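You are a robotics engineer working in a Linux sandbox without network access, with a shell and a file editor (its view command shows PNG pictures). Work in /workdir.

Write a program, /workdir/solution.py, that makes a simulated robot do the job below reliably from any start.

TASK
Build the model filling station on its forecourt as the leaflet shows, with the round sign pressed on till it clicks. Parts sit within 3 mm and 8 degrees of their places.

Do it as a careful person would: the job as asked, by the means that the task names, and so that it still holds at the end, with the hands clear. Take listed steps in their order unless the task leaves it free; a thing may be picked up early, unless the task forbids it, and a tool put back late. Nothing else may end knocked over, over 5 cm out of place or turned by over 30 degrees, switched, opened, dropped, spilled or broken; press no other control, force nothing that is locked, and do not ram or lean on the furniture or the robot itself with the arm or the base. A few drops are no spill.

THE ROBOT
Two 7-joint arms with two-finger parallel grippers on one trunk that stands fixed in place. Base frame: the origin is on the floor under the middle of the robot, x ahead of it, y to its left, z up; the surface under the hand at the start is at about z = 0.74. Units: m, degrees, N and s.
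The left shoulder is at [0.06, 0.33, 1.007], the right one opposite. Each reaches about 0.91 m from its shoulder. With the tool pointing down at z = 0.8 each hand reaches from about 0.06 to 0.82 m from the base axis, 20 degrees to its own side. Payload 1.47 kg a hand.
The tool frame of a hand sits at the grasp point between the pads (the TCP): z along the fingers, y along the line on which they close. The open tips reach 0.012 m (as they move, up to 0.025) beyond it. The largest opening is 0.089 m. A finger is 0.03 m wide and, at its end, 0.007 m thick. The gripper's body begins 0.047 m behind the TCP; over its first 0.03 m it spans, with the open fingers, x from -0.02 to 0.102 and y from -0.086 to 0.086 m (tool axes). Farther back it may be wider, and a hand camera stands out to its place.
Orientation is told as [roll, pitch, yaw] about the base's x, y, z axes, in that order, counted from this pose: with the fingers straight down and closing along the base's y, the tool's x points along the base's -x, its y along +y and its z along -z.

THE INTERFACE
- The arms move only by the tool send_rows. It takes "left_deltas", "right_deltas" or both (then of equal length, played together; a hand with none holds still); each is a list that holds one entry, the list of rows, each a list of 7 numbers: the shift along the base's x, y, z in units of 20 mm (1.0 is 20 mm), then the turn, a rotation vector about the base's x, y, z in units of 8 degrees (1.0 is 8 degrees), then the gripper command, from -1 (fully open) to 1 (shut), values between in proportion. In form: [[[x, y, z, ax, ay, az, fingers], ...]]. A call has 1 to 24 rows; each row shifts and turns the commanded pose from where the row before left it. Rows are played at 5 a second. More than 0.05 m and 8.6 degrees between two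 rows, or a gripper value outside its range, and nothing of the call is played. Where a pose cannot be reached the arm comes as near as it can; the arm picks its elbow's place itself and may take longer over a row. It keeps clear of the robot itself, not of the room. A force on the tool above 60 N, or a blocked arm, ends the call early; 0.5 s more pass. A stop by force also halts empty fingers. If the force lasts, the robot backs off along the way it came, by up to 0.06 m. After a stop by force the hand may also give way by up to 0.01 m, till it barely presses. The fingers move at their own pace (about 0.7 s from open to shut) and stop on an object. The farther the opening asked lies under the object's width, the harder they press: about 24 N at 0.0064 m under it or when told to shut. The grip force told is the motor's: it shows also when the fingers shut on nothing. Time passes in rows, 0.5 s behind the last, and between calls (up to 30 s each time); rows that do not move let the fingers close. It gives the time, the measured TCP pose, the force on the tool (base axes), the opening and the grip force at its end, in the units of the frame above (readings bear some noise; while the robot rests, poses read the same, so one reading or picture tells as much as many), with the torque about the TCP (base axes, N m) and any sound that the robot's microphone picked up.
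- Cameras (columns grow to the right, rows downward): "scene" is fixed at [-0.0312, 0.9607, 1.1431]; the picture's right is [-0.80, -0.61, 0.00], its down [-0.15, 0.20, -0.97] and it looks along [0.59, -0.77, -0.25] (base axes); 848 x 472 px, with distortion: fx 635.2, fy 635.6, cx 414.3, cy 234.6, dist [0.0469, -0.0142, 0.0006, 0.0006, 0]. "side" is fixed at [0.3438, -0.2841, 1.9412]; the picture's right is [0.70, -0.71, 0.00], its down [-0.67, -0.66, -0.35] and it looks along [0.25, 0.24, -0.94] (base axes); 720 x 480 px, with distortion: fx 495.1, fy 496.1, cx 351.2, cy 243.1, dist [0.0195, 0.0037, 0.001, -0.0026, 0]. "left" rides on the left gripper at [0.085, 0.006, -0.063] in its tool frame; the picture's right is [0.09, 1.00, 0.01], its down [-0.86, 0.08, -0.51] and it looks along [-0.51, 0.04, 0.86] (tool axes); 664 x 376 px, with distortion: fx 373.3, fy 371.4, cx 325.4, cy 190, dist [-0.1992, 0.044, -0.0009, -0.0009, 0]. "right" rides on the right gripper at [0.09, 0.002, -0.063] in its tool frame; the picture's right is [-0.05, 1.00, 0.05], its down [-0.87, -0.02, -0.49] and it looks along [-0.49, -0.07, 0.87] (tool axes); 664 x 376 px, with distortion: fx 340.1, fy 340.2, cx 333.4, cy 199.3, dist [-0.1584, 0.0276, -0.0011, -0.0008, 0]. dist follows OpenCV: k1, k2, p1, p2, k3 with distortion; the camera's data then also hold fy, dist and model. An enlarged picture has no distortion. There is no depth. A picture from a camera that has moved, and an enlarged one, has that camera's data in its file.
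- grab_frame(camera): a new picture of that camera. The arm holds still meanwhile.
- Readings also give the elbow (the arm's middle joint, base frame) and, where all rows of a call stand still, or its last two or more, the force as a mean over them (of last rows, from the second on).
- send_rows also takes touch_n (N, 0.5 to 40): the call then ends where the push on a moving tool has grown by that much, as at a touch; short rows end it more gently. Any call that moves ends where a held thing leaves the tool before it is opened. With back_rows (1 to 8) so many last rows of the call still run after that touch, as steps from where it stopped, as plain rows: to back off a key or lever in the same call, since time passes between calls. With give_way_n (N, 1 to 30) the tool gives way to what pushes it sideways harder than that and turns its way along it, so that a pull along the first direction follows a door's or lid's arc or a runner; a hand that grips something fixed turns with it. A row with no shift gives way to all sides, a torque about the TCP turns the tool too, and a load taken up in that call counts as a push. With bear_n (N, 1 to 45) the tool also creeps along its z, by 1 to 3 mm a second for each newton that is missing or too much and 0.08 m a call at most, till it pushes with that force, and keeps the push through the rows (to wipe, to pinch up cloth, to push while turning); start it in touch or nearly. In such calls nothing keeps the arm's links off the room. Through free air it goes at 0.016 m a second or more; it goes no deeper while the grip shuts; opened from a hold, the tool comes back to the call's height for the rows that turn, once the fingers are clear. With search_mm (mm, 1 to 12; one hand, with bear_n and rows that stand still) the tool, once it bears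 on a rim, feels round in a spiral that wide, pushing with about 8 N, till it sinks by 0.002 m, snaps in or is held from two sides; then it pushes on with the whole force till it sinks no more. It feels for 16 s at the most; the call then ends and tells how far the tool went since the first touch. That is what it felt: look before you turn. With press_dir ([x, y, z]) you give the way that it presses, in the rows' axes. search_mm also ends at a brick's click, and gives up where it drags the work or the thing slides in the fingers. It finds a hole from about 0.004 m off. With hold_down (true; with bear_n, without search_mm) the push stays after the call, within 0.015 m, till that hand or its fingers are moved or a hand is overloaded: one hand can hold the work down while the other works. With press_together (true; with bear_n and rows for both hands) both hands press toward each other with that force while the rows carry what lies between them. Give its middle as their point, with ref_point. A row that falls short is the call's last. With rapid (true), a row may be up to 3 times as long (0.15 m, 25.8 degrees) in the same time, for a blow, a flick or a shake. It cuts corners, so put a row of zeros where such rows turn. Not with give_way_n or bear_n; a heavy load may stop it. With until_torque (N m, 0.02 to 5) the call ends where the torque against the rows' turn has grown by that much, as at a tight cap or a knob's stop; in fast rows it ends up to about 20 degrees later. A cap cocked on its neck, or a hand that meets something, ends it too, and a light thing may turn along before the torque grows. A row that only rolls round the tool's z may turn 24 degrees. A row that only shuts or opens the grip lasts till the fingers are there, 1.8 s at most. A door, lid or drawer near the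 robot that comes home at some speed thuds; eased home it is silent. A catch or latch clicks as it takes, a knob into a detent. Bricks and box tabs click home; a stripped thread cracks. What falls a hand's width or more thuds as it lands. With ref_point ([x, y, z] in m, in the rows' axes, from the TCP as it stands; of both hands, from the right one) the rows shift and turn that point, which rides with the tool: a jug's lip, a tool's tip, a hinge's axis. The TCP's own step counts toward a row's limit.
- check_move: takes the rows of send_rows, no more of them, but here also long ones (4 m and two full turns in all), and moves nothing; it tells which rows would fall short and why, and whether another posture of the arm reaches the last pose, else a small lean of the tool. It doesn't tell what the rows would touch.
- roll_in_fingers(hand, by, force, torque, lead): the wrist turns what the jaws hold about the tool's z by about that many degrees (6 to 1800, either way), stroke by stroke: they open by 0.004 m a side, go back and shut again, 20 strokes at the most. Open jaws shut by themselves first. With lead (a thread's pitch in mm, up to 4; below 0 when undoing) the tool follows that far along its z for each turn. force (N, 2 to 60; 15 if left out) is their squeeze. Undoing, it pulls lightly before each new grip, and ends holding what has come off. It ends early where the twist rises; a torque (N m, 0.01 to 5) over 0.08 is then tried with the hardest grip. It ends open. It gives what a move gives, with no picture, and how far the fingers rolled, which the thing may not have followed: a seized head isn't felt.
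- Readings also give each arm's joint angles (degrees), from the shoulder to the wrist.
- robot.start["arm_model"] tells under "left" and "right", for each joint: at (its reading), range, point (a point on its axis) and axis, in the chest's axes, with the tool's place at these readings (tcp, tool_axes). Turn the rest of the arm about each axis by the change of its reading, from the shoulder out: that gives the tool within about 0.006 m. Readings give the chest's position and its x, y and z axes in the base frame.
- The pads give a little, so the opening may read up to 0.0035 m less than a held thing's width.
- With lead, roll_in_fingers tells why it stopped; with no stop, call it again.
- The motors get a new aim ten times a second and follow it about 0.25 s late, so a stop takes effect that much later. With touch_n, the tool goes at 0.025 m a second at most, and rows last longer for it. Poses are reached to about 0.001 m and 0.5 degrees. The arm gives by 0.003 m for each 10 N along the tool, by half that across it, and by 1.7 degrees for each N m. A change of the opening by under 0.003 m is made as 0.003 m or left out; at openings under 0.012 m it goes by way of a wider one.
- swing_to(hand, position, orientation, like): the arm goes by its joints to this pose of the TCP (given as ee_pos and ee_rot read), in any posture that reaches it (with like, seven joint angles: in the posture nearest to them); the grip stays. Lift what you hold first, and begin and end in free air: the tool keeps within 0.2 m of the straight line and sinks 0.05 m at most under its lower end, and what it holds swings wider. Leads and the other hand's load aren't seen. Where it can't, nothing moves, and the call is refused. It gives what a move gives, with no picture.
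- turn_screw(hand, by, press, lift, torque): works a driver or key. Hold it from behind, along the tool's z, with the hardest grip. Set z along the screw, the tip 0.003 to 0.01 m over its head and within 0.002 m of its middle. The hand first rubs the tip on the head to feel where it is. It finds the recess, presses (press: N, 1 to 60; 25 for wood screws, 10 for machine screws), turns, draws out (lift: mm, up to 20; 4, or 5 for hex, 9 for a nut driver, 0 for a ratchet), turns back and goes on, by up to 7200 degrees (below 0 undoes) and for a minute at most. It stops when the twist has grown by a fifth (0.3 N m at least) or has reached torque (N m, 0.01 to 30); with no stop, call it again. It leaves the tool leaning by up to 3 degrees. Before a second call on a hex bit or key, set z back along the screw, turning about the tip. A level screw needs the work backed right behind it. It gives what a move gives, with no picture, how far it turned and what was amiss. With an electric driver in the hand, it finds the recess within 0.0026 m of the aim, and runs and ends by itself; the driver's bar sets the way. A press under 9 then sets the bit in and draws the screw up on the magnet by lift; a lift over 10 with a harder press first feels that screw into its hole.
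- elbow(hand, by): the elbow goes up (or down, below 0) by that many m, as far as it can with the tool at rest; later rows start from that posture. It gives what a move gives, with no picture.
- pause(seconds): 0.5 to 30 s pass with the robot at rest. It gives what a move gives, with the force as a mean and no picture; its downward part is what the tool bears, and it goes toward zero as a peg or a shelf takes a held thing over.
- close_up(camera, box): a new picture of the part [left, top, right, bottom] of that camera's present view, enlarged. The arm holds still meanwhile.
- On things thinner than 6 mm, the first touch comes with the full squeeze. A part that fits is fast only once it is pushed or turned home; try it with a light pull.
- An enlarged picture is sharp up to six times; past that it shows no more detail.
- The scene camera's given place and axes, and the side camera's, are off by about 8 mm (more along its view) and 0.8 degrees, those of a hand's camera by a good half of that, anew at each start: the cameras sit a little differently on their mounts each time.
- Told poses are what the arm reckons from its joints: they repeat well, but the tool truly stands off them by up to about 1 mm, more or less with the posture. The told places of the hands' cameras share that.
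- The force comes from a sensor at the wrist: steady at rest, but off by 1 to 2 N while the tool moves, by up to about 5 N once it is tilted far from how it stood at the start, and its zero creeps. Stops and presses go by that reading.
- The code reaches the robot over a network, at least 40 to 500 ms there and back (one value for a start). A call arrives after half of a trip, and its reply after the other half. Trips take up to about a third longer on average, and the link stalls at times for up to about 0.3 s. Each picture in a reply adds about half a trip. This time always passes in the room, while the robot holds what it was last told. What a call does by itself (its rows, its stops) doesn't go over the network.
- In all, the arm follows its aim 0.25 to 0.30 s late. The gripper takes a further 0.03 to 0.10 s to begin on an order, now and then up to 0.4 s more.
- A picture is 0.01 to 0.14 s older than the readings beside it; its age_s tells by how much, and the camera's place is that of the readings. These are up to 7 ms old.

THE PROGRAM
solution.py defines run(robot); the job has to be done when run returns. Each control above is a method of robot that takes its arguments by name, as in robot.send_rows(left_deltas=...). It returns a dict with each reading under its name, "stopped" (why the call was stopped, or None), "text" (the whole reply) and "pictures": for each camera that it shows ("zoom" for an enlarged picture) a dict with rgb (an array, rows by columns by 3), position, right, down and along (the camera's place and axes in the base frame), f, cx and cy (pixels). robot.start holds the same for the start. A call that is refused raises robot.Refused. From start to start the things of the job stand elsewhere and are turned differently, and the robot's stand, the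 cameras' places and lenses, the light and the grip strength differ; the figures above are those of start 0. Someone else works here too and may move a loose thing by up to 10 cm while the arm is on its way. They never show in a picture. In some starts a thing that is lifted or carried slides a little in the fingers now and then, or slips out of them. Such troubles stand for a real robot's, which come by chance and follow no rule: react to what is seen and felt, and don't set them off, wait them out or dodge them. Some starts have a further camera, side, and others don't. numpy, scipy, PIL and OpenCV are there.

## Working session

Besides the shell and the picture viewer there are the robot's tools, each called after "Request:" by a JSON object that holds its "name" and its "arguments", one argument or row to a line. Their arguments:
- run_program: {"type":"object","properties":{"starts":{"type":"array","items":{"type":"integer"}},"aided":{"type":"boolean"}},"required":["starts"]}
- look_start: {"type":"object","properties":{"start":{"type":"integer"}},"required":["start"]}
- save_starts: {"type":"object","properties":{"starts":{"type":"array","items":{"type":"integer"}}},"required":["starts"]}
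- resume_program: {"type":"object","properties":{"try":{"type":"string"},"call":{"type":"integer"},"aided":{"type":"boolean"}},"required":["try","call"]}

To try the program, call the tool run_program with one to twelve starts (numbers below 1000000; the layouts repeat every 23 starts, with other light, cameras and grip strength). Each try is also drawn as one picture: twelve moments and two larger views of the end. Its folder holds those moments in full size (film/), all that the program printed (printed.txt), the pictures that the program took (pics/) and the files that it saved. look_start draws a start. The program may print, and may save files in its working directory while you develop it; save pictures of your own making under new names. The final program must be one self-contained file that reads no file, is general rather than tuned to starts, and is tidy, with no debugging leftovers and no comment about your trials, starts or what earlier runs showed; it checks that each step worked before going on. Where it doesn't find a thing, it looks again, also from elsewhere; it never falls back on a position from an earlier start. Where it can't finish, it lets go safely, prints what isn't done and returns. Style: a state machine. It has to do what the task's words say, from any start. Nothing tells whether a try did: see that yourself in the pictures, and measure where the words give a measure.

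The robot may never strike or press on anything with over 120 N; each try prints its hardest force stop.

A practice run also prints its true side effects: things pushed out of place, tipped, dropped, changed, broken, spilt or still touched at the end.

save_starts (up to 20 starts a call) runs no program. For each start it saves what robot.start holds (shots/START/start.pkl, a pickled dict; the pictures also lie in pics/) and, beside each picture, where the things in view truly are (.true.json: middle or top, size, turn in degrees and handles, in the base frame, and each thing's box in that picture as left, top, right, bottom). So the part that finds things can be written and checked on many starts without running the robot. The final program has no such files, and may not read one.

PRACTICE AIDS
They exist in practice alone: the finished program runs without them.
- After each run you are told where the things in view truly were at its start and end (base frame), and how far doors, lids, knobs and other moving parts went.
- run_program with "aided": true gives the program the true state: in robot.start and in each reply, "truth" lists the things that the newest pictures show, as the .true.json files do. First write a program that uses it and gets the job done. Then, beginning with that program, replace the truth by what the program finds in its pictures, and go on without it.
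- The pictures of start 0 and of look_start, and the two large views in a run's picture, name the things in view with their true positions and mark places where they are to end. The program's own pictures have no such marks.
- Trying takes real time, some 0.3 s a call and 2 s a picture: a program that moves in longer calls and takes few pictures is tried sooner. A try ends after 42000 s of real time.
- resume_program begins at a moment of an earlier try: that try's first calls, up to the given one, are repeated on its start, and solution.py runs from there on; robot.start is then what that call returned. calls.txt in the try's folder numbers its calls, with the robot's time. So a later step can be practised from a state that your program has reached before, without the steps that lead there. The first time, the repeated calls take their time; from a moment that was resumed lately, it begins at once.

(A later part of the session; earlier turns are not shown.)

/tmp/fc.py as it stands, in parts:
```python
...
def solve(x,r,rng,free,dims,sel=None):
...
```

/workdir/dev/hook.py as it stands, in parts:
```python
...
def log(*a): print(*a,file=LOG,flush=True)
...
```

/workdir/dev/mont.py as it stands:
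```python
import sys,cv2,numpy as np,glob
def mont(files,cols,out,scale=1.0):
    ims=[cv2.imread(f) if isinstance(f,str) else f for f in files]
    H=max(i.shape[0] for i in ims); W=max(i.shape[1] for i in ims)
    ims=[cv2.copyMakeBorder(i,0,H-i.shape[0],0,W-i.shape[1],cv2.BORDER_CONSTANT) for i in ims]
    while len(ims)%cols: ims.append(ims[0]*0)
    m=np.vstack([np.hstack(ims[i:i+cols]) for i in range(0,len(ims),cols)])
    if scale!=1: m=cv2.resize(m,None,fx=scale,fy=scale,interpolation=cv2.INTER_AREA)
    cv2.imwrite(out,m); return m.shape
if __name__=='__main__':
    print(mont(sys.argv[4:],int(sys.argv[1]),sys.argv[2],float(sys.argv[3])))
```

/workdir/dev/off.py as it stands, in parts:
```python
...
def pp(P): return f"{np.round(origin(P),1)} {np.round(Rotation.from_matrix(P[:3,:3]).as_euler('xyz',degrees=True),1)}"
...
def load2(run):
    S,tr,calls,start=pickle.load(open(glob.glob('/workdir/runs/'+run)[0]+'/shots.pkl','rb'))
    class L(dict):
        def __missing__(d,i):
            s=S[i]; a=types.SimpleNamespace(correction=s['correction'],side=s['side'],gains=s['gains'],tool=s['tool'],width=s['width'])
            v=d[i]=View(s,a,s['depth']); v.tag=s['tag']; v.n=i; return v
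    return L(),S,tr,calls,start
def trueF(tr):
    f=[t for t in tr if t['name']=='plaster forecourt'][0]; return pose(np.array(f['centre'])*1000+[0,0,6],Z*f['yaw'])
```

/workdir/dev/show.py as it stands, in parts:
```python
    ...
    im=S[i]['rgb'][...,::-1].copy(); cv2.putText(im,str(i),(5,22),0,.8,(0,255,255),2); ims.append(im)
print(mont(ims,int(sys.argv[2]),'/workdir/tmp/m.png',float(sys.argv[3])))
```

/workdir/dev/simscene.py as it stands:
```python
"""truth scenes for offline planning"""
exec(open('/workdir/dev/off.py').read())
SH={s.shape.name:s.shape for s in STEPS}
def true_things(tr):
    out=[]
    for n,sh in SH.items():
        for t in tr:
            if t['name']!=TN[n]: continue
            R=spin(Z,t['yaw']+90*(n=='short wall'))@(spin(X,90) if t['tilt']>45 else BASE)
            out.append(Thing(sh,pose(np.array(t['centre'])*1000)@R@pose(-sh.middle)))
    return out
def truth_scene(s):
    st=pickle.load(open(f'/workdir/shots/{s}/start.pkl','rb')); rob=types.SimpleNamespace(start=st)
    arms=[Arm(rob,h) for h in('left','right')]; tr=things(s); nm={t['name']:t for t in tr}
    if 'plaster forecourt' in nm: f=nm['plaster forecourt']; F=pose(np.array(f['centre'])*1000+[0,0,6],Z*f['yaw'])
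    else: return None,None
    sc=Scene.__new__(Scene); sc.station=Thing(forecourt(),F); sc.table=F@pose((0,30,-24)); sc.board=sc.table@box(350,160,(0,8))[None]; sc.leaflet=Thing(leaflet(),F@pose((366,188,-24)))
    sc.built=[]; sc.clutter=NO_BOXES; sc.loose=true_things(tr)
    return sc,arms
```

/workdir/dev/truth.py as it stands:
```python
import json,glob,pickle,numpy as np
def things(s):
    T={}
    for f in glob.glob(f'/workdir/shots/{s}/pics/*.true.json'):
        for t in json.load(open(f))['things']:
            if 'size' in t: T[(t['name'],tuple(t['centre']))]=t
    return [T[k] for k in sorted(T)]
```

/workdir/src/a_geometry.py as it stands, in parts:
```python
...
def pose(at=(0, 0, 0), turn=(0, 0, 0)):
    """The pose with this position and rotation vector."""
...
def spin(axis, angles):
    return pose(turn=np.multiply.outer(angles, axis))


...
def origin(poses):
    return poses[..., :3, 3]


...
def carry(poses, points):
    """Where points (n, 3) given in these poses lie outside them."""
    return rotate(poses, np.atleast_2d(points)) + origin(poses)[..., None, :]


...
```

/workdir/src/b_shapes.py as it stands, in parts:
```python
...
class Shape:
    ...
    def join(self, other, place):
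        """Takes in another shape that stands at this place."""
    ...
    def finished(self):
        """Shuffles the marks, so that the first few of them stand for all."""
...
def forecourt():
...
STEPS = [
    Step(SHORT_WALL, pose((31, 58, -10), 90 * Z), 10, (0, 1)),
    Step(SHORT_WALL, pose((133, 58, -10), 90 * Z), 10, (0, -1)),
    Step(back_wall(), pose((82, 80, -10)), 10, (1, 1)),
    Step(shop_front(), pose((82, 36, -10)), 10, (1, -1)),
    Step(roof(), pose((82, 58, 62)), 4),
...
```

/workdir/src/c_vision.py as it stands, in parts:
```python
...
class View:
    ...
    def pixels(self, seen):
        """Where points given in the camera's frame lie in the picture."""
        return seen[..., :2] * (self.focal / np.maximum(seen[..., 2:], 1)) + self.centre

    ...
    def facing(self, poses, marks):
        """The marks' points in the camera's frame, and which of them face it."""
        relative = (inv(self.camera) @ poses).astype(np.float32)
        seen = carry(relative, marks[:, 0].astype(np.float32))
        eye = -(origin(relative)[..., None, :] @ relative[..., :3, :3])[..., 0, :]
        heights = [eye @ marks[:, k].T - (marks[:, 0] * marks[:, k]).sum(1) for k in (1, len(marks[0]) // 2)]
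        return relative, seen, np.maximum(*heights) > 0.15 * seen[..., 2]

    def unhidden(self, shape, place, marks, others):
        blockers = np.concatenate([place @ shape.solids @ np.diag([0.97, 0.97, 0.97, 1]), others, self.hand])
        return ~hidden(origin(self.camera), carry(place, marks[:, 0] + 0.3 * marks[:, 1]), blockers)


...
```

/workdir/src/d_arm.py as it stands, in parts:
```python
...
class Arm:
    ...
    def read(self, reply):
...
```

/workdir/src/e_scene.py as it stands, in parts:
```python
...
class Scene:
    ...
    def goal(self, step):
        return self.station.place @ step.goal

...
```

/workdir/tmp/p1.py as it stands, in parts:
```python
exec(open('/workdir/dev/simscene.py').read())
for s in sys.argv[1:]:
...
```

Request:
{"name": "run_program", "arguments": {
  "starts": [0,10,13],
  "aided": true
}}

```text
start 0: the program ran to its end; ended at 623 s after 289 calls; force stops 0; side effects: fuelstop roof is still touched; picture: runs/025_start0/film.png
truly, at the start (base frame, m): shop front middle [0.762, 0.267, 0.786], turned 94.0 degrees; long shop wall middle [0.657, 0.26, 0.786], turned -86.0 degrees; short shop wall middle [0.706, 0.304, 0.786], turned -176.0 degrees; short shop wall middle [0.726, 0.23, 0.786], turned -177.0 degrees; shop roof middle [0.545, 0.312, 0.757], turned 87.0 degrees; red fuel pump middle [0.668, -0.205, 0.777], turned 118.0 degrees; green fuel pump middle [0.674, -0.259, 0.777], turned -28.0 degrees; canopy column middle [0.786, -0.204, 0.798], turned 90.0 degrees; canopy column middle [0.781, -0.237, 0.798], turned 16.0 degrees; station canopy middle [0.605, -0.296, 0.754], turned 138.0 degrees; sign pole middle [0.81, -0.296, 0.798], turned 96.0 degrees; model taxi middle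 [0.406, 0.304, 0.756], turned -155.0 degrees; round sign middle [0.622, -0.224, 0.754], turned -103.0 degrees; plaster forecourt middle [0.626, -0.005, 0.758], turned -86.0 degrees; blue project board middle [0.656, -0.003, 0.75], turned -86.0 degrees
truly, at the end (base frame, m): shop front middle [0.668, -0.085, 0.792], turned -86.0 degrees; long shop wall middle [0.712, -0.081, 0.792], turned -86.0 degrees; short shop wall middle [0.687, -0.032, 0.792], turned -85.0 degrees; short shop wall middle [0.694, -0.134, 0.792], turned -85.0 degrees; shop roof middle [0.69, -0.082, 0.85], turned -86.0 degrees; red fuel pump middle [0.668, -0.205, 0.777], turned 118.0 degrees; green fuel pump middle [0.674, -0.259, 0.777], turned -28.0 degrees; canopy column middle [0.786, -0.204, 0.798], turned 90.0 degrees; canopy column middle [0.781, -0.237, 0.798], turned 16.0 degrees; station canopy middle [0.605, -0.296, 0.754], turned 138.0 degrees; sign pole middle [0.81, -0.296, 0.798], turned 96.0 degrees; model taxi middle [0.406, 0.304, 0.756], turned -155.0 degrees; round sign middle [0.621, -0.224, 0.754], turned -103.0 degrees; blue project board middle [0.656, -0.003, 0.75], turned -86.0 degrees; plaster forecourt middle [0.626, -0.005, 0.758], turned -86.0 degrees; club t-shirt middle [0.92, 0.05, 0.776], its own corners (two of the hem, then the upper outer ends) [[0.92, -0.031, 0.741], [0.896, 0.047, 0.741], [1.015, 0.076, 0.743], [0.857, -0.014, 0.744]], the middle of its top edge [0.964, 0.147, 0.741], 17% lying open
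aim: the forecourt is not where it was
Not done: roof, red pump, green pump, column, column, canopy, pole, sign, taxi, click of the sign
robot 622 s real 702 s calls 289 pics 67

start 10: the program ran to its end; ended at 378 s after 208 calls; force stops 0; side effects: fuelstop back is still touched; picture: runs/025_start10/film.png
truly, at the start (base frame, m): shop front middle [0.657, 0.256, 0.794], turned 92.0 degrees; long shop wall middle [0.762, 0.259, 0.794], turned 92.0 degrees; short shop wall middle [0.708, 0.298, 0.794], turned -178.0 degrees; short shop wall middle [0.694, 0.199, 0.794], turned -168.0 degrees; shop roof middle [0.589, 0.254, 0.765], turned -70.0 degrees; red fuel pump middle [0.683, -0.271, 0.785], turned -47.0 degrees; green fuel pump middle [0.66, -0.236, 0.785], turned 99.0 degrees; canopy column middle [0.749, -0.236, 0.806], turned 79.0 degrees; canopy column middle [0.779, -0.245, 0.806], turned 109.0 degrees; station canopy middle [0.561, -0.27, 0.762], turned -121.0 degrees; sign pole middle [0.771, -0.343, 0.806], turned 108.0 degrees; model taxi middle [0.508, 0.298, 0.772], turned 85.0 degrees; round sign middle [0.67, -0.308, 0.782], turned 150.0 degrees; model filling station leaflet middle [0.91, -0.364, 0.88], turned -88.0 degrees; plaster forecourt middle [0.614, -0.007, 0.766], turned -88.0 degrees
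truly, at the end (base frame, m): shop front middle [0.657, 0.256, 0.794], turned 92.0 degrees; long shop wall middle [0.695, -0.088, 0.819], turned 90.0 degrees; short shop wall middle [0.666, -0.037, 0.8], turned 91.0 degrees; short shop wall middle [0.668, -0.139, 0.8], turned -89.0 degrees; shop roof middle [0.589, 0.254, 0.765], turned -70.0 degrees; red fuel pump middle [0.683, -0.271, 0.785], turned -47.0 degrees; green fuel pump middle [0.66, -0.236, 0.785], turned 99.0 degrees; canopy column middle [0.749, -0.236, 0.806], turned 79.0 degrees; canopy column middle [0.779, -0.245, 0.806], turned 109.0 degrees; station canopy middle [0.561, -0.27, 0.762], turned -121.0 degrees; sign pole middle [0.771, -0.343, 0.806], turned 108.0 degrees; model taxi middle [0.508, 0.298, 0.772], turned 85.0 degrees; round sign middle [0.67, -0.308, 0.782], turned 150.0 degrees; blue project board middle [0.644, -0.006, 0.758], turned -88.0 degrees; plaster forecourt middle [0.614, -0.007, 0.766], turned -88.0 degrees; club t-shirt middle [0.91, 0.035, 0.784], its own corners (two of the hem, then the upper outer ends) [[0.906, -0.047, 0.749], [0.886, 0.033, 0.749], [1.006, 0.056, 0.751], [0.844, -0.027, 0.752]], the middle of its top edge [0.959, 0.129, 0.749], 17% lying open
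missed: the long wall does not go in
Not done: long wall, shop front, roof, red pump, green pump, column, column, canopy, pole, sign, taxi, click of the sign
robot 378 s real 451 s calls 208 pics 50

start 13: the program ran to its end; ended at 626 s after 339 calls; force stops 0; side effects: fuelstop pump1 is still touched; picture: runs/025_start13/film.png
truly, at the start (base frame, m): shop front middle [0.724, 0.444, 0.776], turned -88.0 degrees; long shop wall middle [0.636, 0.421, 0.776], turned -88.0 degrees; short shop wall middle [0.666, 0.456, 0.776], turned -167.0 degrees; short shop wall middle [0.704, 0.371, 0.776], turned -180.0 degrees; shop roof middle [0.363, 0.389, 0.74], turned 100.0 degrees; red fuel pump middle [0.643, -0.105, 0.768], turned 143.0 degrees; green fuel pump middle [0.637, -0.035, 0.768], turned 118.0 degrees; canopy column middle [0.752, -0.067, 0.789], turned -176.0 degrees; canopy column middle [0.748, -0.103, 0.789], turned 92.0 degrees; station canopy middle [0.485, -0.154, 0.744], turned 129.0 degrees; sign pole middle [0.763, -0.145, 0.788], turned 92.0 degrees; model taxi middle [0.564, 0.45, 0.755], turned -46.0 degrees; round sign middle [0.682, -0.078, 0.744], turned 90.0 degrees; plaster forecourt middle [0.594, 0.157, 0.748], turned -88.0 degrees; blue project board middle [0.624, 0.158, 0.74], turned -88.0 degrees
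truly, at the end (base frame, m): shop front middle [0.633, 0.077, 0.782], turned -88.0 degrees; long shop wall middle [0.677, 0.078, 0.782], turned -88.0 degrees; short shop wall middle [0.657, 0.026, 0.782], turned -88.0 degrees; short shop wall middle [0.654, 0.128, 0.782], turned -88.0 degrees; shop roof middle [0.655, 0.076, 0.826], turned 92.0 degrees; red fuel pump middle [0.58, 0.217, 0.78], turned -88.0 degrees; green fuel pump middle [0.57, 0.165, 0.799], turned -87.0 degrees; canopy column middle [0.752, -0.067, 0.789], turned -176.0 degrees; canopy column middle [0.748, -0.103, 0.789], turned 92.0 degrees; station canopy middle [0.485, -0.154, 0.744], turned 129.0 degrees; sign pole middle [0.763, -0.145, 0.788], turned 92.0 degrees; model taxi middle [0.564, 0.45, 0.755], turned -46.0 degrees; round sign middle [0.682, -0.078, 0.744], turned 90.0 degrees; plaster forecourt middle [0.594, 0.157, 0.748], turned -88.0 degrees; blue project board middle [0.624, 0.158, 0.74], turned -88.0 degrees; club t-shirt middle [0.89, 0.2, 0.767], its own corners (two of the hem, then the upper outer ends) [[0.887, 0.119, 0.732], [0.866, 0.199, 0.732], [0.986, 0.223, 0.733], [0.825, 0.139, 0.734]], the middle of its top edge [0.938, 0.295, 0.732], 17% lying open
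aim: the green pump is not to be seen in the hand
Not done: green pump, column, column, canopy, pole, sign, taxi, click of the sign
robot 625 s real 745 s calls 339 pics 78
```

```bash
cd /workdir && cat > dev/lg.sh <<'E'
#!/bin/bash
# lg.sh run start [from-pattern] : compact log
f=$(printf "/workdir/runs/%03d_start%s/log.txt" $1 $2)
awk -v a=${3:-0} -v b=${4:-99999} '/^== /{st=$2; c=$4} c>=a&&c<=b{ if($0~/swing_to/&&$0!~/REFUSED/&&NF<=11)next; if($0~/^   picture/)next; if($0~/^== /){printf "[%s %s]",$2,$4; nl=1; next}; if($0~/send_rows/&&$0!~/off/&&NF<=11&&st!="press")next; if($0~/^     /)next; sub(/send_rows /,""); sub(/ t[0-9.]+ /," "); gsub(/, /,","); gsub(/\x27/,""); sub(/^ +/," "); print substr($0,1,175)}' $f
E
chmod +x dev/lg.sh; dev/lg.sh 25 10 60
```

```text
[choose 72] review 2s missing [] 
 PLAN short wall left w8.0 tilt 15/15 [-1.8,0.0,70.5] [180.0,-15.0,0.0] 
[approach 81] locate short wall [27] 0.62 [-0.1,-0.1,0.1] [-0.0,0.2,0.3]
[take 84] #86 l 15 {touch_n: 4} F [-0.5,-0.3,-1.2] w 23.8  
[bring 91][aim 94] locate forecourt [28] 0.77 [0.2,0.6,-0.1] [-0.0,-0.0,0.0]
 locate forecourt [29] 0.99 [-0.5,-0.6,-0.1] [0.0,0.0,0.0]
 locate short wall [28,29] 0.48 [0.7,-0.0,-0.4] [0.3,-0.6,0.1]
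 locate short wall [28,29] 0.48 [0.7,-0.0,-0.4] [0.3,-0.6,0.0]
[lean_in 98] #99 l 3  off [-0.5,4.6,11.8] [-3.8,0.3,-0.0] F [-0.5,0.3,-0.6] w 9.4  
 #100 l 6 {touch_n: 2.5} off [0.3,-2.0,12.4] [-4.4,0.0,-0.0] F [-0.5,0.1,-0.2] w 9.4  
 #101 l 1  off [0.5,-1.3,12.5] [-4.0,-0.1,-0.1] F [-0.7,0.2,-0.2] w 9.4  
 #102 l 1  off [0.6,-1.3,12.4] [-4.0,-0.1,0.0] F [-0.7,0.1,0.0] w 9.4  
 #103 l 1  off [-0.5,-1.0,12.5] [-4.0,-0.1,0.0] F [-0.6,0.1,-0.1] w 9.4  
 #104 l 8 {touch_n: 2} off [-0.2,-0.3,9.0] [-3.9,-0.1,0.0] F [-0.5,0.9,-0.5] w 9.4 stopped in row 8 (left hand): the force on the tool changed by as much as was asked; the com
 #105 l 13 {bear_n: 3,give_way_n: 2} off [-1.1,-0.7,0.9] [-4.0,0.2,0.1] F [-0.8,1.3,2.8] w 9.4  
 #106 l 3  off [-1.1,-0.4,0.8] [-0.0,0.2,0.1] F [-1.5,1.9,3.4] w 9.4  
[seat 106] #107 l 4 {touch_n: 4} off [-1.3,-0.5,0.8] [-0.1,0.1,0.1] F [-0.9,1.1,0.9] w 9.4 stopped in row 4 (left hand): the force on the tool changed by as much as was asked; the comma
[let_go 107] #108 l 1  off [-1.3,-0.5,0.6] [-0.1,0.1,0.1] F [-0.5,0.4,-0.3] w 16.0  
[check 109] locate forecourt [30] 0.84 [-0.0,-0.2,0.0] [-0.0,0.0,-0.0]
 locate forecourt [31] 1.00 [-0.5,-0.8,-0.0] [-0.0,0.1,0.0]
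 locate short wall [30,31] 0.61 [-0.8,-0.1,0.2] [0.2,-0.1,0.1]
[choose 111] review 2s missing [] 
 PLAN short wall left w8.0 tilt 30/30 [6.1,0.0,75.4] [180.0,-30.0,0.0] 
[approach 120] locate short wall [35] 0.61 [-0.1,-0.1,0.1] [0.0,0.0,0.1]
[take 123] #125 l 16 {touch_n: 4} F [-0.3,0.9,1.0] w 24.2  
[bring 130][aim 134] locate forecourt [36] 0.56 [0.4,-0.1,-0.1] [0.0,0.0,-0.0]
 locate forecourt [37] 0.75 [-0.6,-0.3,0.0] [0.0,0.0,0.1]
 locate short wall [36,37] 0.46 [1.1,0.4,-0.5] [0.3,-0.3,0.2]
 locate short wall [36,37] 0.46 [1.1,0.4,-0.5] [0.3,-0.3,0.2]
[lean_in 138] #139 l 3  off [0.4,-2.9,13.2] [4.2,0.2,-0.2] F [-1.1,0.2,-1.1] w 9.4  
 #140 l 5 {touch_n: 2.5} off [0.2,0.1,12.9] [4.0,-0.1,0.1] F [-0.9,0.7,0.0] w 9.4  
 #141 l 1  off [-0.2,1.7,12.4] [4.1,0.0,0.1] F [-1.3,0.2,-0.7] w 9.4  
 #142 l 8 {touch_n: 2} off [-0.2,2.2,10.5] [4.1,0.0,0.2] F [-1.3,0.2,-0.5] w 9.4 stopped in row 6 (left hand): the force on the tool changed by as much as was asked; the comma
 #143 l 13 {bear_n: 3,give_way_n: 2} off [0.0,0.7,0.8] [4.4,0.3,0.2] F [-1.1,2.4,2.5] w 9.7  
 #144 l 3  off [-1.7,-0.2,0.9] [0.1,0.0,-0.2] F [-0.8,0.6,2.7] w 9.4  
[seat 144] #145 l 4 {touch_n: 4} off [-2.0,-0.2,0.9] [0.1,0.1,-0.3] F [-1.4,0.3,0.3] w 9.4 stopped in row 4 (left hand): the force on the tool changed by as much as was asked; the comma
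[let_go 145] #146 l 1  off [-1.3,0.6,1.1] [0.1,0.1,-0.2] F [-1.2,0.1,-0.5] w 16.0  
[check 147] locate forecourt [38] 0.73 [-0.1,0.0,-0.2] [0.0,0.0,0.0]
 locate forecourt [39] 0.76 [-0.7,-0.6,0.2] [-0.0,0.1,0.1]
 locate short wall [38,39] 0.75 [-2.1,-0.1,0.1] [0.1,0.1,-0.3]
[choose 149] review 2s missing [] 
 PLAN long wall left w8 tilt 60/60 [16.6,0.0,84.4] [180.0,-60.0,0.0] 
[approach 157] locate long wall [43] 0.55 [-0.5,-0.5,0.1] [-0.0,-0.0,-0.1]
[take 163] #165 l 16 {touch_n: 4} F [-0.8,1.2,1.8] w 24.2  
[bring 170][aim 173] locate forecourt [44] 0.32 [3.0,-0.1,0.0] [0.0,-0.0,-0.1]
 locate forecourt [45] 0.51 [-4.0,-0.5,0.7] [-0.1,-0.0,-0.7]
 locate long wall [44,45] 0.34 [-0.4,-4.7,-0.4] [0.6,-0.8,-0.3]
 locate long wall [44,45] 0.17 [-9.0,1.9,9.0] [-1.0,-17.4,0.9]
[lean_in 176] #177 l 4  off [3.8,2.6,11.6] [-4.5,1.4,-0.3] F [-1.5,-1.2,1.4] w 8.2  
 #178 l 8 {touch_n: 2.5} off [-1.8,-0.2,12.4] [-3.9,1.2,0.4] F [-1.2,-0.6,0.7] w 8.2  
 #179 l 1  off [-1.0,-1.9,11.7] [-4.0,0.5,-0.3] F [-0.9,-0.9,0.6] w 8.2  
 #180 l 1  off [-1.7,-0.9,13.4] [-3.7,1.0,0.3] F [-1.4,-0.7,1.0] w 8.2  
 #181 l 1  off [-1.1,-2.1,12.0] [-4.2,1.2,-0.3] F [-1.2,-0.8,1.2] w 8.2  
 #182 l 8 {touch_n: 2} off [-0.6,-1.7,9.0] [-4.2,1.1,-0.3] F [-1.0,-0.7,2.4] w 8.2 stopped in row 8 (left hand): the force on the tool changed by as much as was asked; the com
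 #183 l 13 {bear_n: 3,give_way_n: 2} off [-1.1,1.7,8.3] [-4.3,1.4,-0.1] F [-2.4,-1.2,2.8] w 8.2  
[missed 183] #184 l 4  off [-0.1,0.8,19.1] [-4.2,1.3,-0.3] F [-1.3,-1.1,0.7] w 8.2  
 #185 l 4  off [9.7,11.1,20.1] [-3.7,1.0,0.3] F [-1.0,-0.9,1.1] w 8.2  
[aim 185] locate forecourt [46] 0.29 [-0.5,0.2,0.2] [-0.0,0.0,-0.0]
 locate forecourt [47] 0.48 [-4.8,-0.7,-0.1] [-0.1,-0.0,-0.5]
 locate long wall [46,47] 0.40 [0.7,-0.3,-0.5] [-0.2,0.1,-0.0]
 locate long wall [46,47] 0.40 [0.8,-0.3,-0.5] [-0.2,0.1,-0.0]
[lean_in 188] #189 l 4  off [4.9,3.3,13.2] [-4.0,0.8,-0.3] F [-1.1,-0.8,1.0] w 8.2  
 #190 l 9 {touch_n: 2.5} off [-3.0,-1.2,11.8] [-4.1,1.5,0.2] F [-1.4,-1.1,0.8] w 8.2  
 #191 l 1  off [-1.4,-2.3,12.0] [-3.9,0.8,0.2] F [-1.4,-1.1,1.0] w 8.2  
 #192 l 1  off [-2.3,-1.6,12.5] [-4.3,1.0,-0.4] F [-1.2,-1.0,0.9] w 8.2  
 #193 l 1  off [-1.8,-2.2,12.6] [-3.7,1.2,0.2] F [-1.1,-1.0,0.8] w 8.2  
 #194 l 8 {touch_n: 2} off [-1.3,-1.7,9.8] [-3.7,1.1,0.2] F [-1.0,-0.7,2.2] w 8.2 stopped in row 8 (left hand): the force on the tool changed by as much as was asked; the comm
 #195 l 13 {bear_n: 3,give_way_n: 2} off [-0.3,1.1,9.6] [-3.6,1.3,0.2] F [-2.8,-0.5,2.0] w 8.2  
[missed 195] #196 l 4  off [0.2,0.8,19.9] [-3.7,1.2,0.2] F [-1.2,-0.8,0.6] w 8.2  
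 #197 l 4  off [10.4,10.0,20.3] [-4.0,0.8,0.1] F [-1.1,-1.0,0.6] w 8.2  
[aim 197] locate forecourt [48] 0.31 [-2.9,-0.2,0.2] [-0.0,0.0,-0.1]
 locate forecourt [49] 0.44 [-4.4,-0.3,-0.5] [-0.1,-0.0,-0.4]
 locate long wall [48,49] 0.37 [0.4,0.9,-0.0] [-0.0,0.2,0.1]
 locate long wall [48,49] 0.43 [3.4,-0.2,0.6] [-1.1,-0.6,0.5]
[lean_in 200] #201 l 4  off [3.9,4.2,12.9] [-4.1,1.2,0.1] F [-1.1,-0.8,0.9] w 8.2  
 #202 l 10 {touch_n: 2.5} off [-2.2,-2.3,12.4] [-4.1,1.2,-0.3] F [-1.1,-0.8,0.7] w 8.2  
 #203 l 1  off [-2.3,-2.7,12.3] [-3.7,0.9,0.1] F [-1.1,-0.7,0.4] w 8.2  
 #204 l 1  off [-1.9,-2.2,12.3] [-4.1,1.2,0.1] F [-1.2,-0.7,0.7] w 8.2  
 #205 l 1  off [-3.2,-2.8,13.1] [-4.1,1.2,-0.4] F [-1.2,-0.8,0.7] w 8.2  
 #206 l 9 {touch_n: 2} off [-2.8,-2.5,10.5] [-4.1,1.1,-0.4] F [-1.0,-0.7,2.0] w 8.2 stopped in row 8 (left hand): the force on the tool changed by as much as was asked; the co
 #207 l 13 {bear_n: 3,give_way_n: 2} off [-0.6,-0.4,10.1] [-4.2,1.0,-0.4] F [-1.1,-0.9,1.5] w 8.2  
[missed 207] #208 l 4  off [-0.3,-0.2,19.7] [-4.2,1.1,-0.3] F [-1.1,-0.9,0.6] w 8.2  
!! Trouble(the long wall does not go in)
[recover 208]
```

```bash
cd /workdir && cat > dev/ov.py <<'E'
"""ov.py run:start cols scale pic-indices... : overlays of the locate calls -> tmp/m.png"""
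import sys; A=sys.argv[1:]
exec(open('/workdir/dev/simscene.py').read())
r,s=A[0].split(':'); V,S,tr,calls,start=load2(f'{int(r):03d}_start{s}')
def station(built):
    sh=forecourt()
    for st in STEPS[:len(built)]: sh.join(st.shape,st.goal)
    return sh.finished()
ims=[]
for n in map(int,A[3:]):
    v=V[n]; items={}; told=v.told; im=None
    for c in calls:
        for k,t in c[4]:
            if k==n and (c[1] not in items or c[8]>items[c[1]][8]+.06): items[c[1]]=c+(t,)
    im=v.rgb[...,::-1].copy()
    for name,c in items.items():
        v.told=c[10]; sh=station(c[2]) if name=='forecourt' else SH[name]; P=c[9]
        _,seen,shown=v.facing(P,sh.edges); shown&=v.unhidden(sh,P,sh.edges,c[6])
        for u in v.pixels(seen[shown]):
            if abs(u).max()<1e4: cv2.circle(im,(int(u[0]*16),int(u[1]*16)),16,(255,0,255) if name=='forecourt' else (0,255,0),-1,cv2.LINE_AA,4)
    cv2.putText(im,str(n),(5,22),0,.8,(0,255,255),2); ims.append(im)
print(mont(ims,int(A[1]),'/workdir/tmp/m.png',float(A[2])))
E
python3 dev/ov.py 25:10 2 1 44 45 48 49
```

```text
(754, 1328, 3)
```

View /workdir/tmp/m.png

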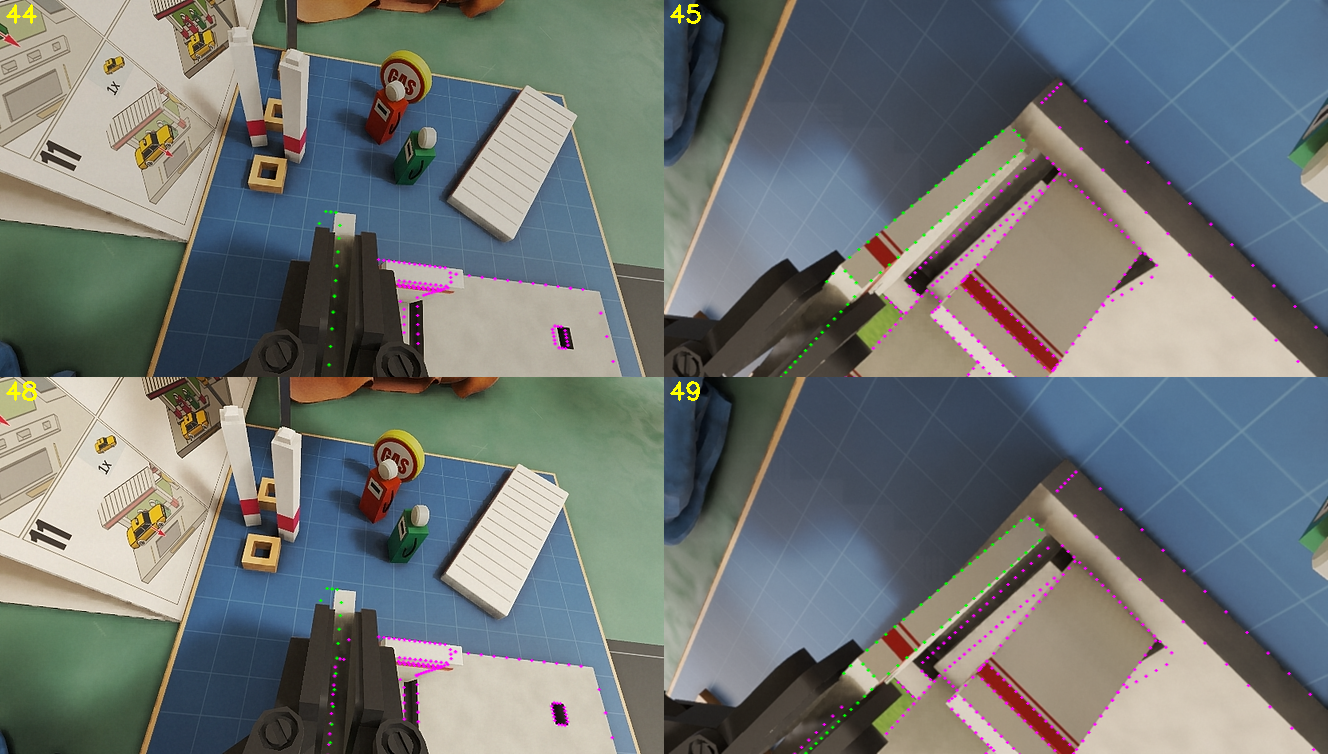

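```bash
cd /workdir && python3 dev/ov.py 25:10 2 1 30 31 38 39; python3 - <<'E'
exec(open('/workdir/dev/off.py').read())
V,S,tr,calls,start=load2('025_start10')
for n in (28,31,39,44,45,47,49):
    T=S[n]['truth']; F=trueF(T)
    print(n,pp(F),[(np.round(carry(inv(F),np.array(t['centre'])*1000)[0],1).tolist(),t['yaw']) for t in T if 'shop wall' in t['name']])
E
```

```text
(754, 1328, 3)
28 [614.  -7. 772.] [  0.   0. -88.] [([-260.7, 157.2, 22.0], 92.0), ([-203.1, 87.1, 22.0], -168.0), ([19.0, 57.4, 47.0], 91.0)]
31 [614.  -7. 772.] [  0.   0. -88.] [([-260.7, 157.2, 22.0], 92.0), ([-203.1, 87.1, 22.0], -168.0), ([32.0, 56.9, 28.0], 92.0)]
39 [614.  -7. 772.] [  0.   0. -88.] [([-260.7, 157.2, 22.0], 92.0), ([-203.1, 87.1, 124.0], -167.0), ([134.0, 54.4, 28.0], -89.0)]
44 [614.  -7. 772.] [  0.   0. -88.] [([94.3, 92.8, 49.0], 92.0), ([-203.1, 87.1, 124.0], -167.0), ([134.0, 54.4, 28.0], -89.0)]
45 [614.  -7. 772.] [  0.   0. -88.] [([94.3, 92.8, 48.0], 92.0), ([-203.1, 87.1, 124.0], -167.0), ([134.0, 54.4, 28.0], -89.0)]
47 [614.  -7. 772.] [  0.   0. -88.] [([94.2, 90.8, 49.0], 91.0), ([-203.1, 87.1, 124.0], -167.0), ([133.9, 53.4, 28.0], -89.0)]
49 [614.  -7. 772.] [  0.   0. -88.] [([94.2, 89.8, 48.0], 91.0), ([-203.1, 87.1, 124.0], -167.0), ([133.9, 51.4, 28.0], -89.0)]
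```

View /workdir/tmp/m.png

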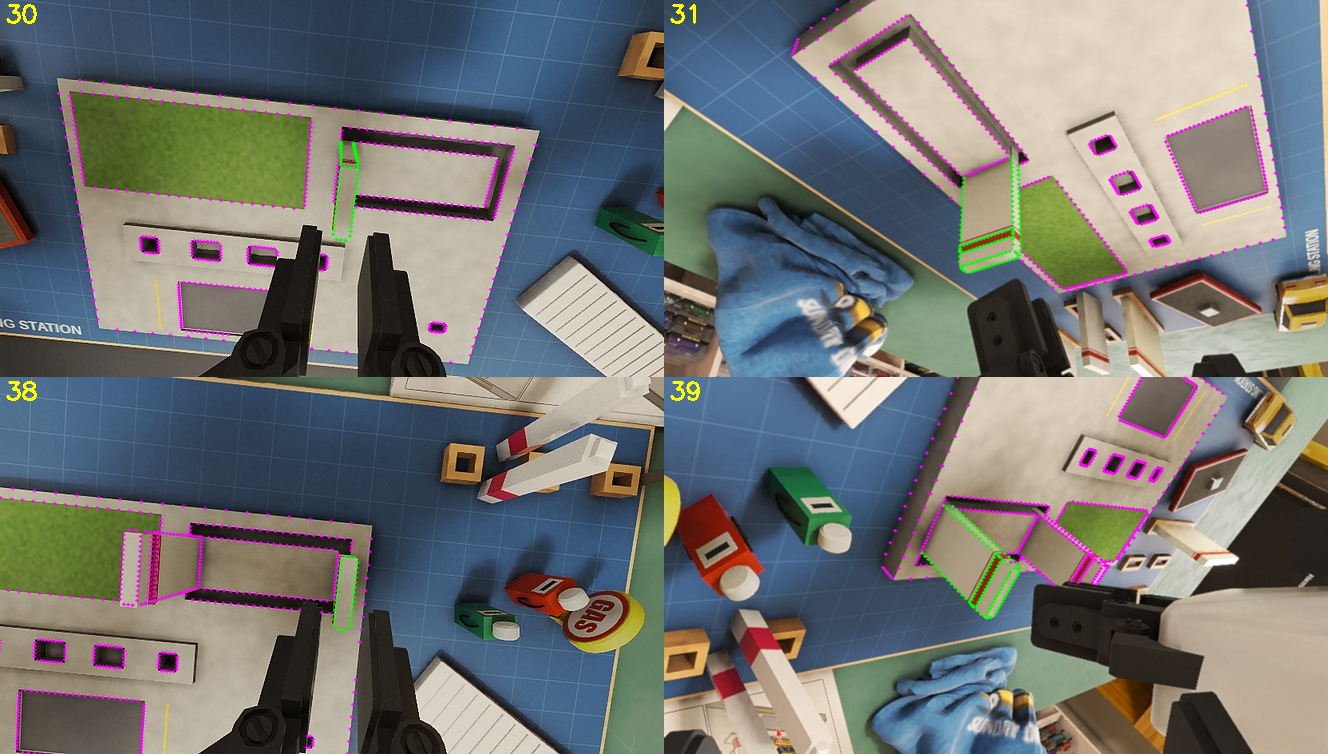

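```bash
cd /workdir && dev/lg.sh 25 13 150 | sed 's/stopped in row.*/STOP/' ; dev/lg.sh 25 0 270; python3 dev/ov.py 25:13 2 1 76 77; cp tmp/m.png tmp/m1.png; python3 dev/ov.py 25:0 2 1 65 66; python3 dev/mont.py 1 tmp/m.png 1 tmp/m1.png tmp/m.png
```

```text
[choose 150] review 5s missing [] 
 PLAN long wall left w8 tilt 15/15 [-12.4,-0.0,67.7] [180.0,-15.0,0.0] 
[approach 158] locate long wall [43] 0.55 [-0.2,-0.1,-0.1] [-0.1,0.0,-0.1]
[take 162] #164 l 15 {touch_n: 4} F [-0.3,0.0,0.3] w 24.0  
[bring 169][aim 172] locate forecourt [44] 0.63 [0.4,-0.0,0.3] [0.0,0.0,-0.1]
 locate forecourt [45] 0.58 [0.4,1.5,0.6] [0.1,0.0,-0.4]
 locate long wall [44,45] 0.65 [0.6,-0.1,0.5] [0.9,0.1,0.0]
 locate long wall [44,45] 0.65 [0.6,-0.1,0.6] [0.9,0.1,0.0]
[lean_in 176] #177 l 3  off [5.0,4.1,12.7] [-4.0,0.8,0.2] F [0.3,-0.5,-0.5] w 8.0  
 #178 l 9 {touch_n: 2.5} off [-2.3,-2.0,12.3] [-4.2,1.2,-0.3] F [0.1,-0.2,-0.5] w 8.0  
 #179 l 1  off [-1.0,-0.8,12.0] [-4.1,1.2,0.3] F [-0.0,-0.4,-0.5] w 8.0  
 #180 l 1  off [-2.0,-1.1,13.0] [-3.6,1.0,-0.2] F [0.1,-0.5,-0.5] w 8.0  
 #181 l 1  off [-1.8,-1.9,12.1] [-4.4,0.9,0.2] F [-0.6,-0.9,-0.8] w 8.0  
 #182 l 8 {touch_n: 2} off [-1.0,-1.6,9.1] [-4.3,0.9,0.0] F [-0.0,-0.2,0.7] w 8.0 STOP
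 #183 l 13 {bear_n: 3,give_way_n: 2} off [0.7,0.2,1.5] [-4.1,1.0,0.1] F [-0.3,-0.3,-0.1] w 8.0  
 #184 l 3  off [0.2,0.2,0.9] [0.2,0.1,0.1] F [0.0,0.0,-0.1] w 8.0  
[seat 184] #185 l 4 {touch_n: 4} off [0.7,0.9,-0.2] [0.1,0.2,0.0] F [0.2,-1.3,3.2] w 8.0  
[let_go 185] #186 l 1  off [0.9,0.7,-3.3] [0.1,0.2,0.0] F [-0.0,-0.5,0.2] w 16.0  
[check 187] locate forecourt [46] 0.68 [-0.1,-0.1,-0.0] [-0.0,0.0,0.1]
 locate forecourt [47] 0.70 [1.0,1.7,0.3] [0.1,-0.0,-0.7]
 locate long wall [46,47] 0.86 [0.7,-0.2,0.1] [0.2,-1.0,0.0]
[choose 189] review 4s missing [] 
 PLAN shop front left w8 tilt 15/15 [12.4,0.0,67.7] [180.0,-15.0,180.0] 
[approach 197] locate shop front [51] 0.55 [-0.2,-0.3,0.1] [-0.0,-0.0,-0.0]
[take 202] #204 l 16 {touch_n: 4} F [-0.2,0.0,-0.3] w 24.0  
[bring 209][aim 212] locate forecourt [52] 0.55 [-0.2,0.2,-0.1] [-0.0,-0.0,0.0]
 locate forecourt [53] 0.61 [1.2,0.7,0.3] [0.1,-0.0,-0.5]
 locate shop front [52,53] 0.78 [0.3,0.1,-0.2] [-0.5,0.3,-0.5]
 locate shop front [52,53] 0.78 [0.3,0.1,-0.2] [-0.5,0.3,-0.5]
[lean_in 216] #217 l 3  off [4.9,-3.9,12.6] [4.0,1.1,-0.2] F [0.1,-0.4,-0.9] w 8.0  
 #218 l 9 {touch_n: 2.5} off [-2.0,1.3,12.7] [4.1,1.1,-0.2] F [0.1,-0.3,-1.2] w 8.0  
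 #219 l 1  off [-0.9,1.4,12.1] [4.1,1.1,0.3] F [0.1,-0.3,-0.9] w 8.0  
 #220 l 1  off [-1.5,0.9,12.7] [3.6,1.2,-0.2] F [-0.0,-0.2,-1.1] w 8.0  
 #221 l 1  off [-1.8,1.4,12.2] [4.0,1.1,0.3] F [0.1,-0.2,-1.0] w 8.0  
 #222 l 8 {touch_n: 2} off [-1.5,1.7,8.8] [4.0,1.1,0.3] F [0.2,-0.2,-0.2] w 8.0 STOP
 #223 l 13 {bear_n: 3,give_way_n: 2} off [-1.1,0.7,6.8] [4.4,2.3,0.2] F [0.3,1.5,1.6] w 8.0  
 #224 l 4  off [-1.1,0.2,10.5] [0.2,0.4,0.0] F [-0.4,-0.9,6.5] w 8.0  
[seat 224] #225 l 14 {touch_n: 4} off [-0.4,-0.3,10.1] [-0.0,0.4,0.1] F [0.5,-0.2,0.4] w 8.0 STOP
 #226 l 8 {bear_n: 7,give_way_n: 1.5} off [0.1,0.8,0.9] [0.2,0.2,0.1] F [1.3,-1.3,6.3] w 8.0  
[let_go 226] #227 l 1  off [0.1,0.7,0.8] [0.1,0.2,0.2] F [-0.0,-0.2,-0.3] w 16.0  
[check 228] locate forecourt [54] 0.58 [0.1,-0.1,0.0] [-0.0,0.0,-0.0]
 locate forecourt [55] 0.71 [1.2,0.7,0.7] [0.2,-0.0,-0.6]
 locate shop front [54,55] 0.93 [0.1,0.4,0.1] [0.3,-0.7,-0.0]
[choose 230] review 3s missing [] 
 PLAN roof left w57 tilt 15/15 [5.9,0.0,26.6] [180.0,-15.0,0.0] 
[approach 239] locate roof [59] 0.86 [0.4,0.2,0.1] [0.1,0.1,0.2]
[take 243] #245 l 15 {touch_n: 4} F [-0.4,0.0,0.2] w 73.2  
[bring 250][aim 253] locate forecourt [60] 0.38 [0.0,0.1,-0.1] [0.0,-0.0,-0.0]
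 locate forecourt [61] 0.61 [1.5,1.0,-0.1] [0.1,-0.0,-0.5]
 locate roof [60,61] 0.83 [0.5,-0.3,0.1] [0.1,-0.7,-0.2]
 locate roof [60,61] 0.83 [0.5,-0.3,0.1] [0.1,-0.7,-0.2]
[lower 258] #259 l 2  off [-0.2,0.3,6.3] [-0.1,-0.3,0.2] F [-0.1,-0.1,-0.1] w 56.8  
 #260 l 1  off [-0.1,0.4,6.2] [0.1,0.2,-0.3] F [0.1,-0.5,-0.3] w 56.8  
 #261 l 1  off [-0.5,-0.8,7.4] [0.1,0.2,0.2] F [-0.0,-0.7,-0.4] w 56.8  
 #262 l 1  off [0.9,0.1,6.9] [-0.1,-0.3,0.2] F [-0.0,-0.4,-0.3] w 56.8  
[seat 262] #263 l 10 {touch_n: 4} off [0.9,0.2,0.4] [-0.2,0.1,0.2] F [0.3,-0.4,0.7] w 56.8 STOP
[let_go 263] #264 l 1  off [0.9,0.3,0.4] [-0.1,0.1,-0.2] F [-0.1,-0.3,0.5] w 65.3  
[check 265] locate forecourt [62] 0.61 [0.1,-0.2,0.2] [0.0,-0.0,-0.0]
 locate forecourt [63] 0.73 [1.2,1.3,-0.1] [0.1,-0.1,-0.5]
 locate roof [62,63] 0.89 [-0.1,-1.2,-0.1] [0.3,0.1,0.5]
[choose 267] review 2s missing [] 
 PLAN red pump left w14 tilt 15/15 [4.1,0.0,51.4] [180.0,-15.0,180.0] 
[approach 276] locate red pump [67] 0.55 [-0.6,-0.1,0.1] [-0.0,0.1,1.0]
[take 282] #284 l 16 {touch_n: 4} F [-0.2,-0.2,0.1] w 30.0  
[bring 286][aim 290] locate forecourt [68] 0.61 [0.1,0.4,0.2] [-0.0,0.0,0.0]
 locate forecourt [69] 0.57 [-0.2,-0.2,0.3] [0.0,0.0,-0.5]
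 locate red pump [68,69] 0.62 [0.1,-0.6,-0.1] [-0.6,-0.4,-0.1]
 locate red pump [68,69] 0.62 [0.1,-0.6,-0.1] [-0.6,-0.4,-0.1]
[lean_in 294] #295 l 3  off [-3.9,-4.2,10.2] [4.2,-4.2,0.1] F [0.0,0.1,-0.4] w 14.0  
 #296 l 8 {touch_n: 2.5} off [2.7,0.6,9.8] [3.6,-4.0,-0.4] F [0.0,0.0,-0.1] w 14.0  
 #297 l 1  off [1.0,1.0,11.0] [3.8,-4.0,0.2] F [-0.1,-0.1,-0.4] w 14.0  
 #298 l 1  off [0.3,1.8,10.9] [4.3,-3.7,0.2] F [-0.0,-0.1,-0.3] w 14.0  
 #299 l 1  off [1.8,1.3,10.7] [4.1,-4.2,-0.4] F [-0.0,-0.1,-0.2] w 14.0  
 #300 l 9 {touch_n: 2} off [1.8,1.5,7.0] [4.1,-4.2,-0.4] F [0.1,0.3,0.5] w 14.0 STOP
 #301 l 13 {bear_n: 3,give_way_n: 2} off [0.4,0.3,1.0] [4.3,-4.5,-0.4] F [2.6,0.3,1.2] w 14.0  
 #302 l 5  off [0.2,-0.1,0.2] [-0.1,0.2,0.0] F [2.4,0.6,-0.6] w 14.0  
[seat 302] #303 l 4 {touch_n: 4} off [0.1,-0.2,0.2] [-0.2,0.3,0.0] F [1.1,0.2,0.1] w 14.0 STOP
[let_go 303] #304 l 1  off [-0.5,-0.4,0.1] [-0.2,0.3,0.0] F [-0.0,-0.2,-0.3] w 22.0  
[check 305] locate forecourt [70] 0.63 [0.4,0.1,-0.1] [-0.0,0.0,0.0]
 locate forecourt [71] 0.61 [-0.3,-0.1,-0.1] [0.1,0.1,-0.6]
 locate red pump [70,71] 0.69 [-0.1,0.4,0.1] [0.3,-0.0,0.4]
[choose 307] review 2s missing [] 
 PLAN green pump left w14 tilt 0/0 [-0.0,0.0,43.0] [180.0,0.0,180.0] 
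[approach 317] locate green pump [75] 0.48 [-0.5,-0.2,-0.0] [0.0,0.1,0.2]
[take 324] #326 l 15 {touch_n: 4} F [-0.1,-0.2,0.7] w 30.0  
[bring 331][aim 335] locate forecourt [76] 0.65 [-0.6,-0.3,-0.3] [-0.0,0.0,0.1]
 locate forecourt [77] 0.39 [1.3,-1.1,1.4] [0.1,0.1,-0.6]
 locate green pump [76,77] 0.24 [1.8,-1.0,-1.5] [-0.7,-1.1,0.2]
 locate green pump [76,77] 0.20 [1.9,-1.0,-1.6] [-0.7,-1.3,0.2]
!! Trouble(the green pump is not to be seen in the hand)
[recover 339][approach 271] locate roof [64] 0.96 [-0.4,0.5,-0.0] [-0.0,-0.0,0.1]
[take 276] #278 l 15 {touch_n: 4} F [0.0,-0.1,-0.1] w 72.7  
[bring 283][aim 286] locate forecourt [65] 0.15 [-0.4,-0.2,-0.4] [0.0,-0.0,0.2]
!! Trouble(the forecourt is not where it was)
[recover 289](377, 1328, 3)
(377, 1328, 3)
(754, 1328, 3)
```

View /workdir/tmp/m.png

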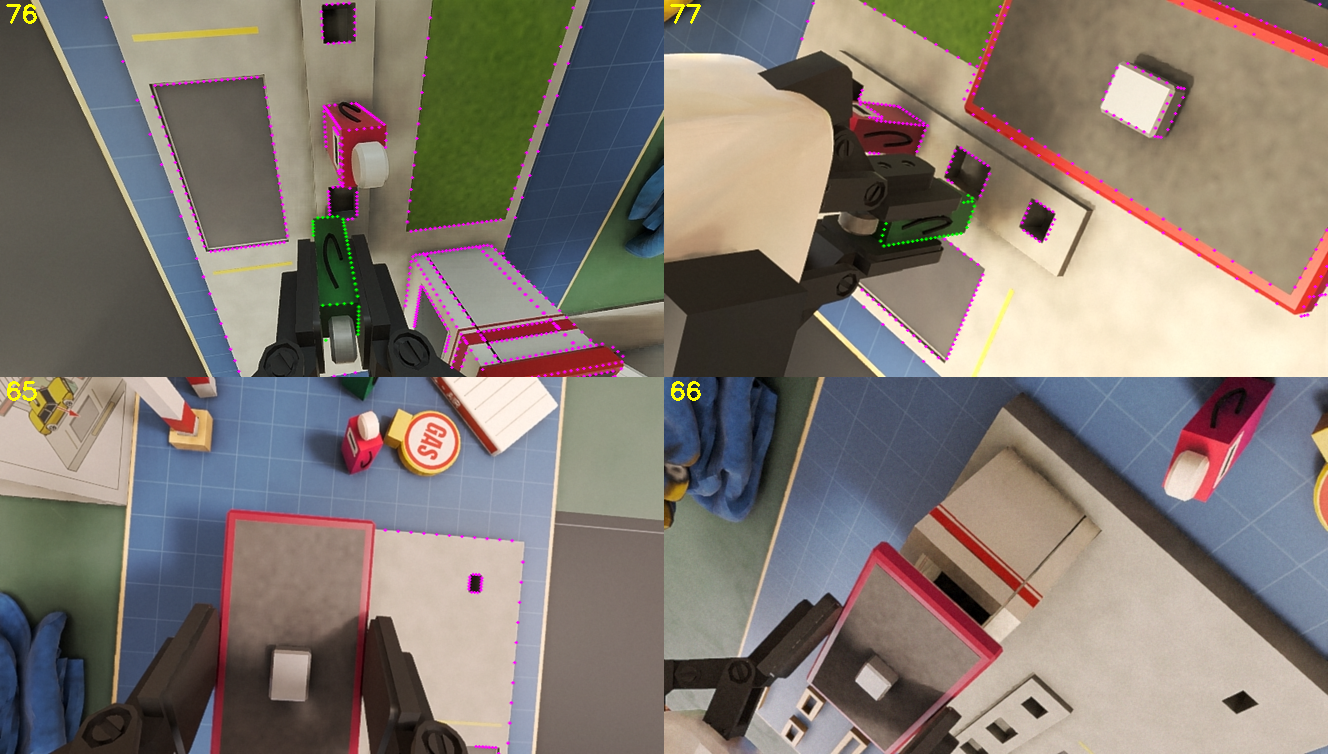

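```bash
cd /workdir && cat > tmp/r1.py <<'E'
exec(open('/workdir/dev/simscene.py').read())
for s in range(23):
    sc,arms=truth_scene(s)
    if sc is None: print(s,'no forecourt'); continue
    F=sc.station.place
    d=lambda p:min(norm((p-a.shoulder)[:2]) for a in arms)
    print(s,np.round(origin(F)[:2]),round(np.degrees(np.arctan2(F[1,0],F[0,0]))),len(sc.loose),' '.join(f"{t.shape.name[:6]}:{d(t.middle):.0f}" for t in sc.loose if d(t.middle)>715),'| goals',' '.join(f"{st.shape.name[:6]}:{d(origin(sc.goal(st))):.0f}" for st in STEPS if d(origin(sc.goal(st)))>715))
a=arms[0]; print(a.limits, a.pivots)
for z in (760,800,850,900):
    o=''
    for tilt in (0,10,20,30,45,60):
        r=np.arange(600,1000,5.); T=pose(np.c_[a.shoulder[0]+r,0*r+a.shoulder[1],0*r+z])@spin(Y,-tilt)@spin(X,180)
        j,ok=a.solve(T); o+=f' {tilt}:{r[ok].max():.0f}'
    print(z,o, j[ok][-1].round())
E
python3 tmp/r1.py
```

```text
0 [626.  -5.] -86 13 column:727 column:737 pole:751 | goals 
1 [661.  30.] -82 13 shop f:716 column:791 column:797 pole:777 | goals short :737 short :717 long w:750 roof:729
2 [653.   3.] -98 13 short :737 shop f:788 column:720 | goals 
3 no forecourt
4 no forecourt
5 [651.  -6.] -83 13 long w:716 column:757 column:749 pole:773 | goals short :718 long w:726
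6 [640.  59.] -85 13 column:742 column:759 pole:732 | goals long w:737 roof:717
7 no forecourt
8 [605. -16.] -90 13  | goals 
9 no forecourt
10 [614.  -7.] -88 13 column:724 | goals 
11 [600. 157.] -90 13 column:719 column:738 | goals 
12 no forecourt
13 [594. 157.] -88 13 column:725 column:740 pole:727 | goals 
14 no forecourt
15 no forecourt
16 [621.  14.] -91 13 long w:722 | goals 
17 [613.  30.] -91 13  | goals 
18 no forecourt
19 no forecourt
20 no forecourt
21 [634. 153.] -86 13 long w:716 column:786 column:772 pole:776 sign:718 | goals 
22 no forecourtTraceback (most recent call last):
  File "/workdir/tmp/r1.py", line 8, in <module>
    a=arms[0]; print(a.limits, a.pivots)
      ~~~~^^^
TypeError: 'NoneType' object is not subscriptable
```

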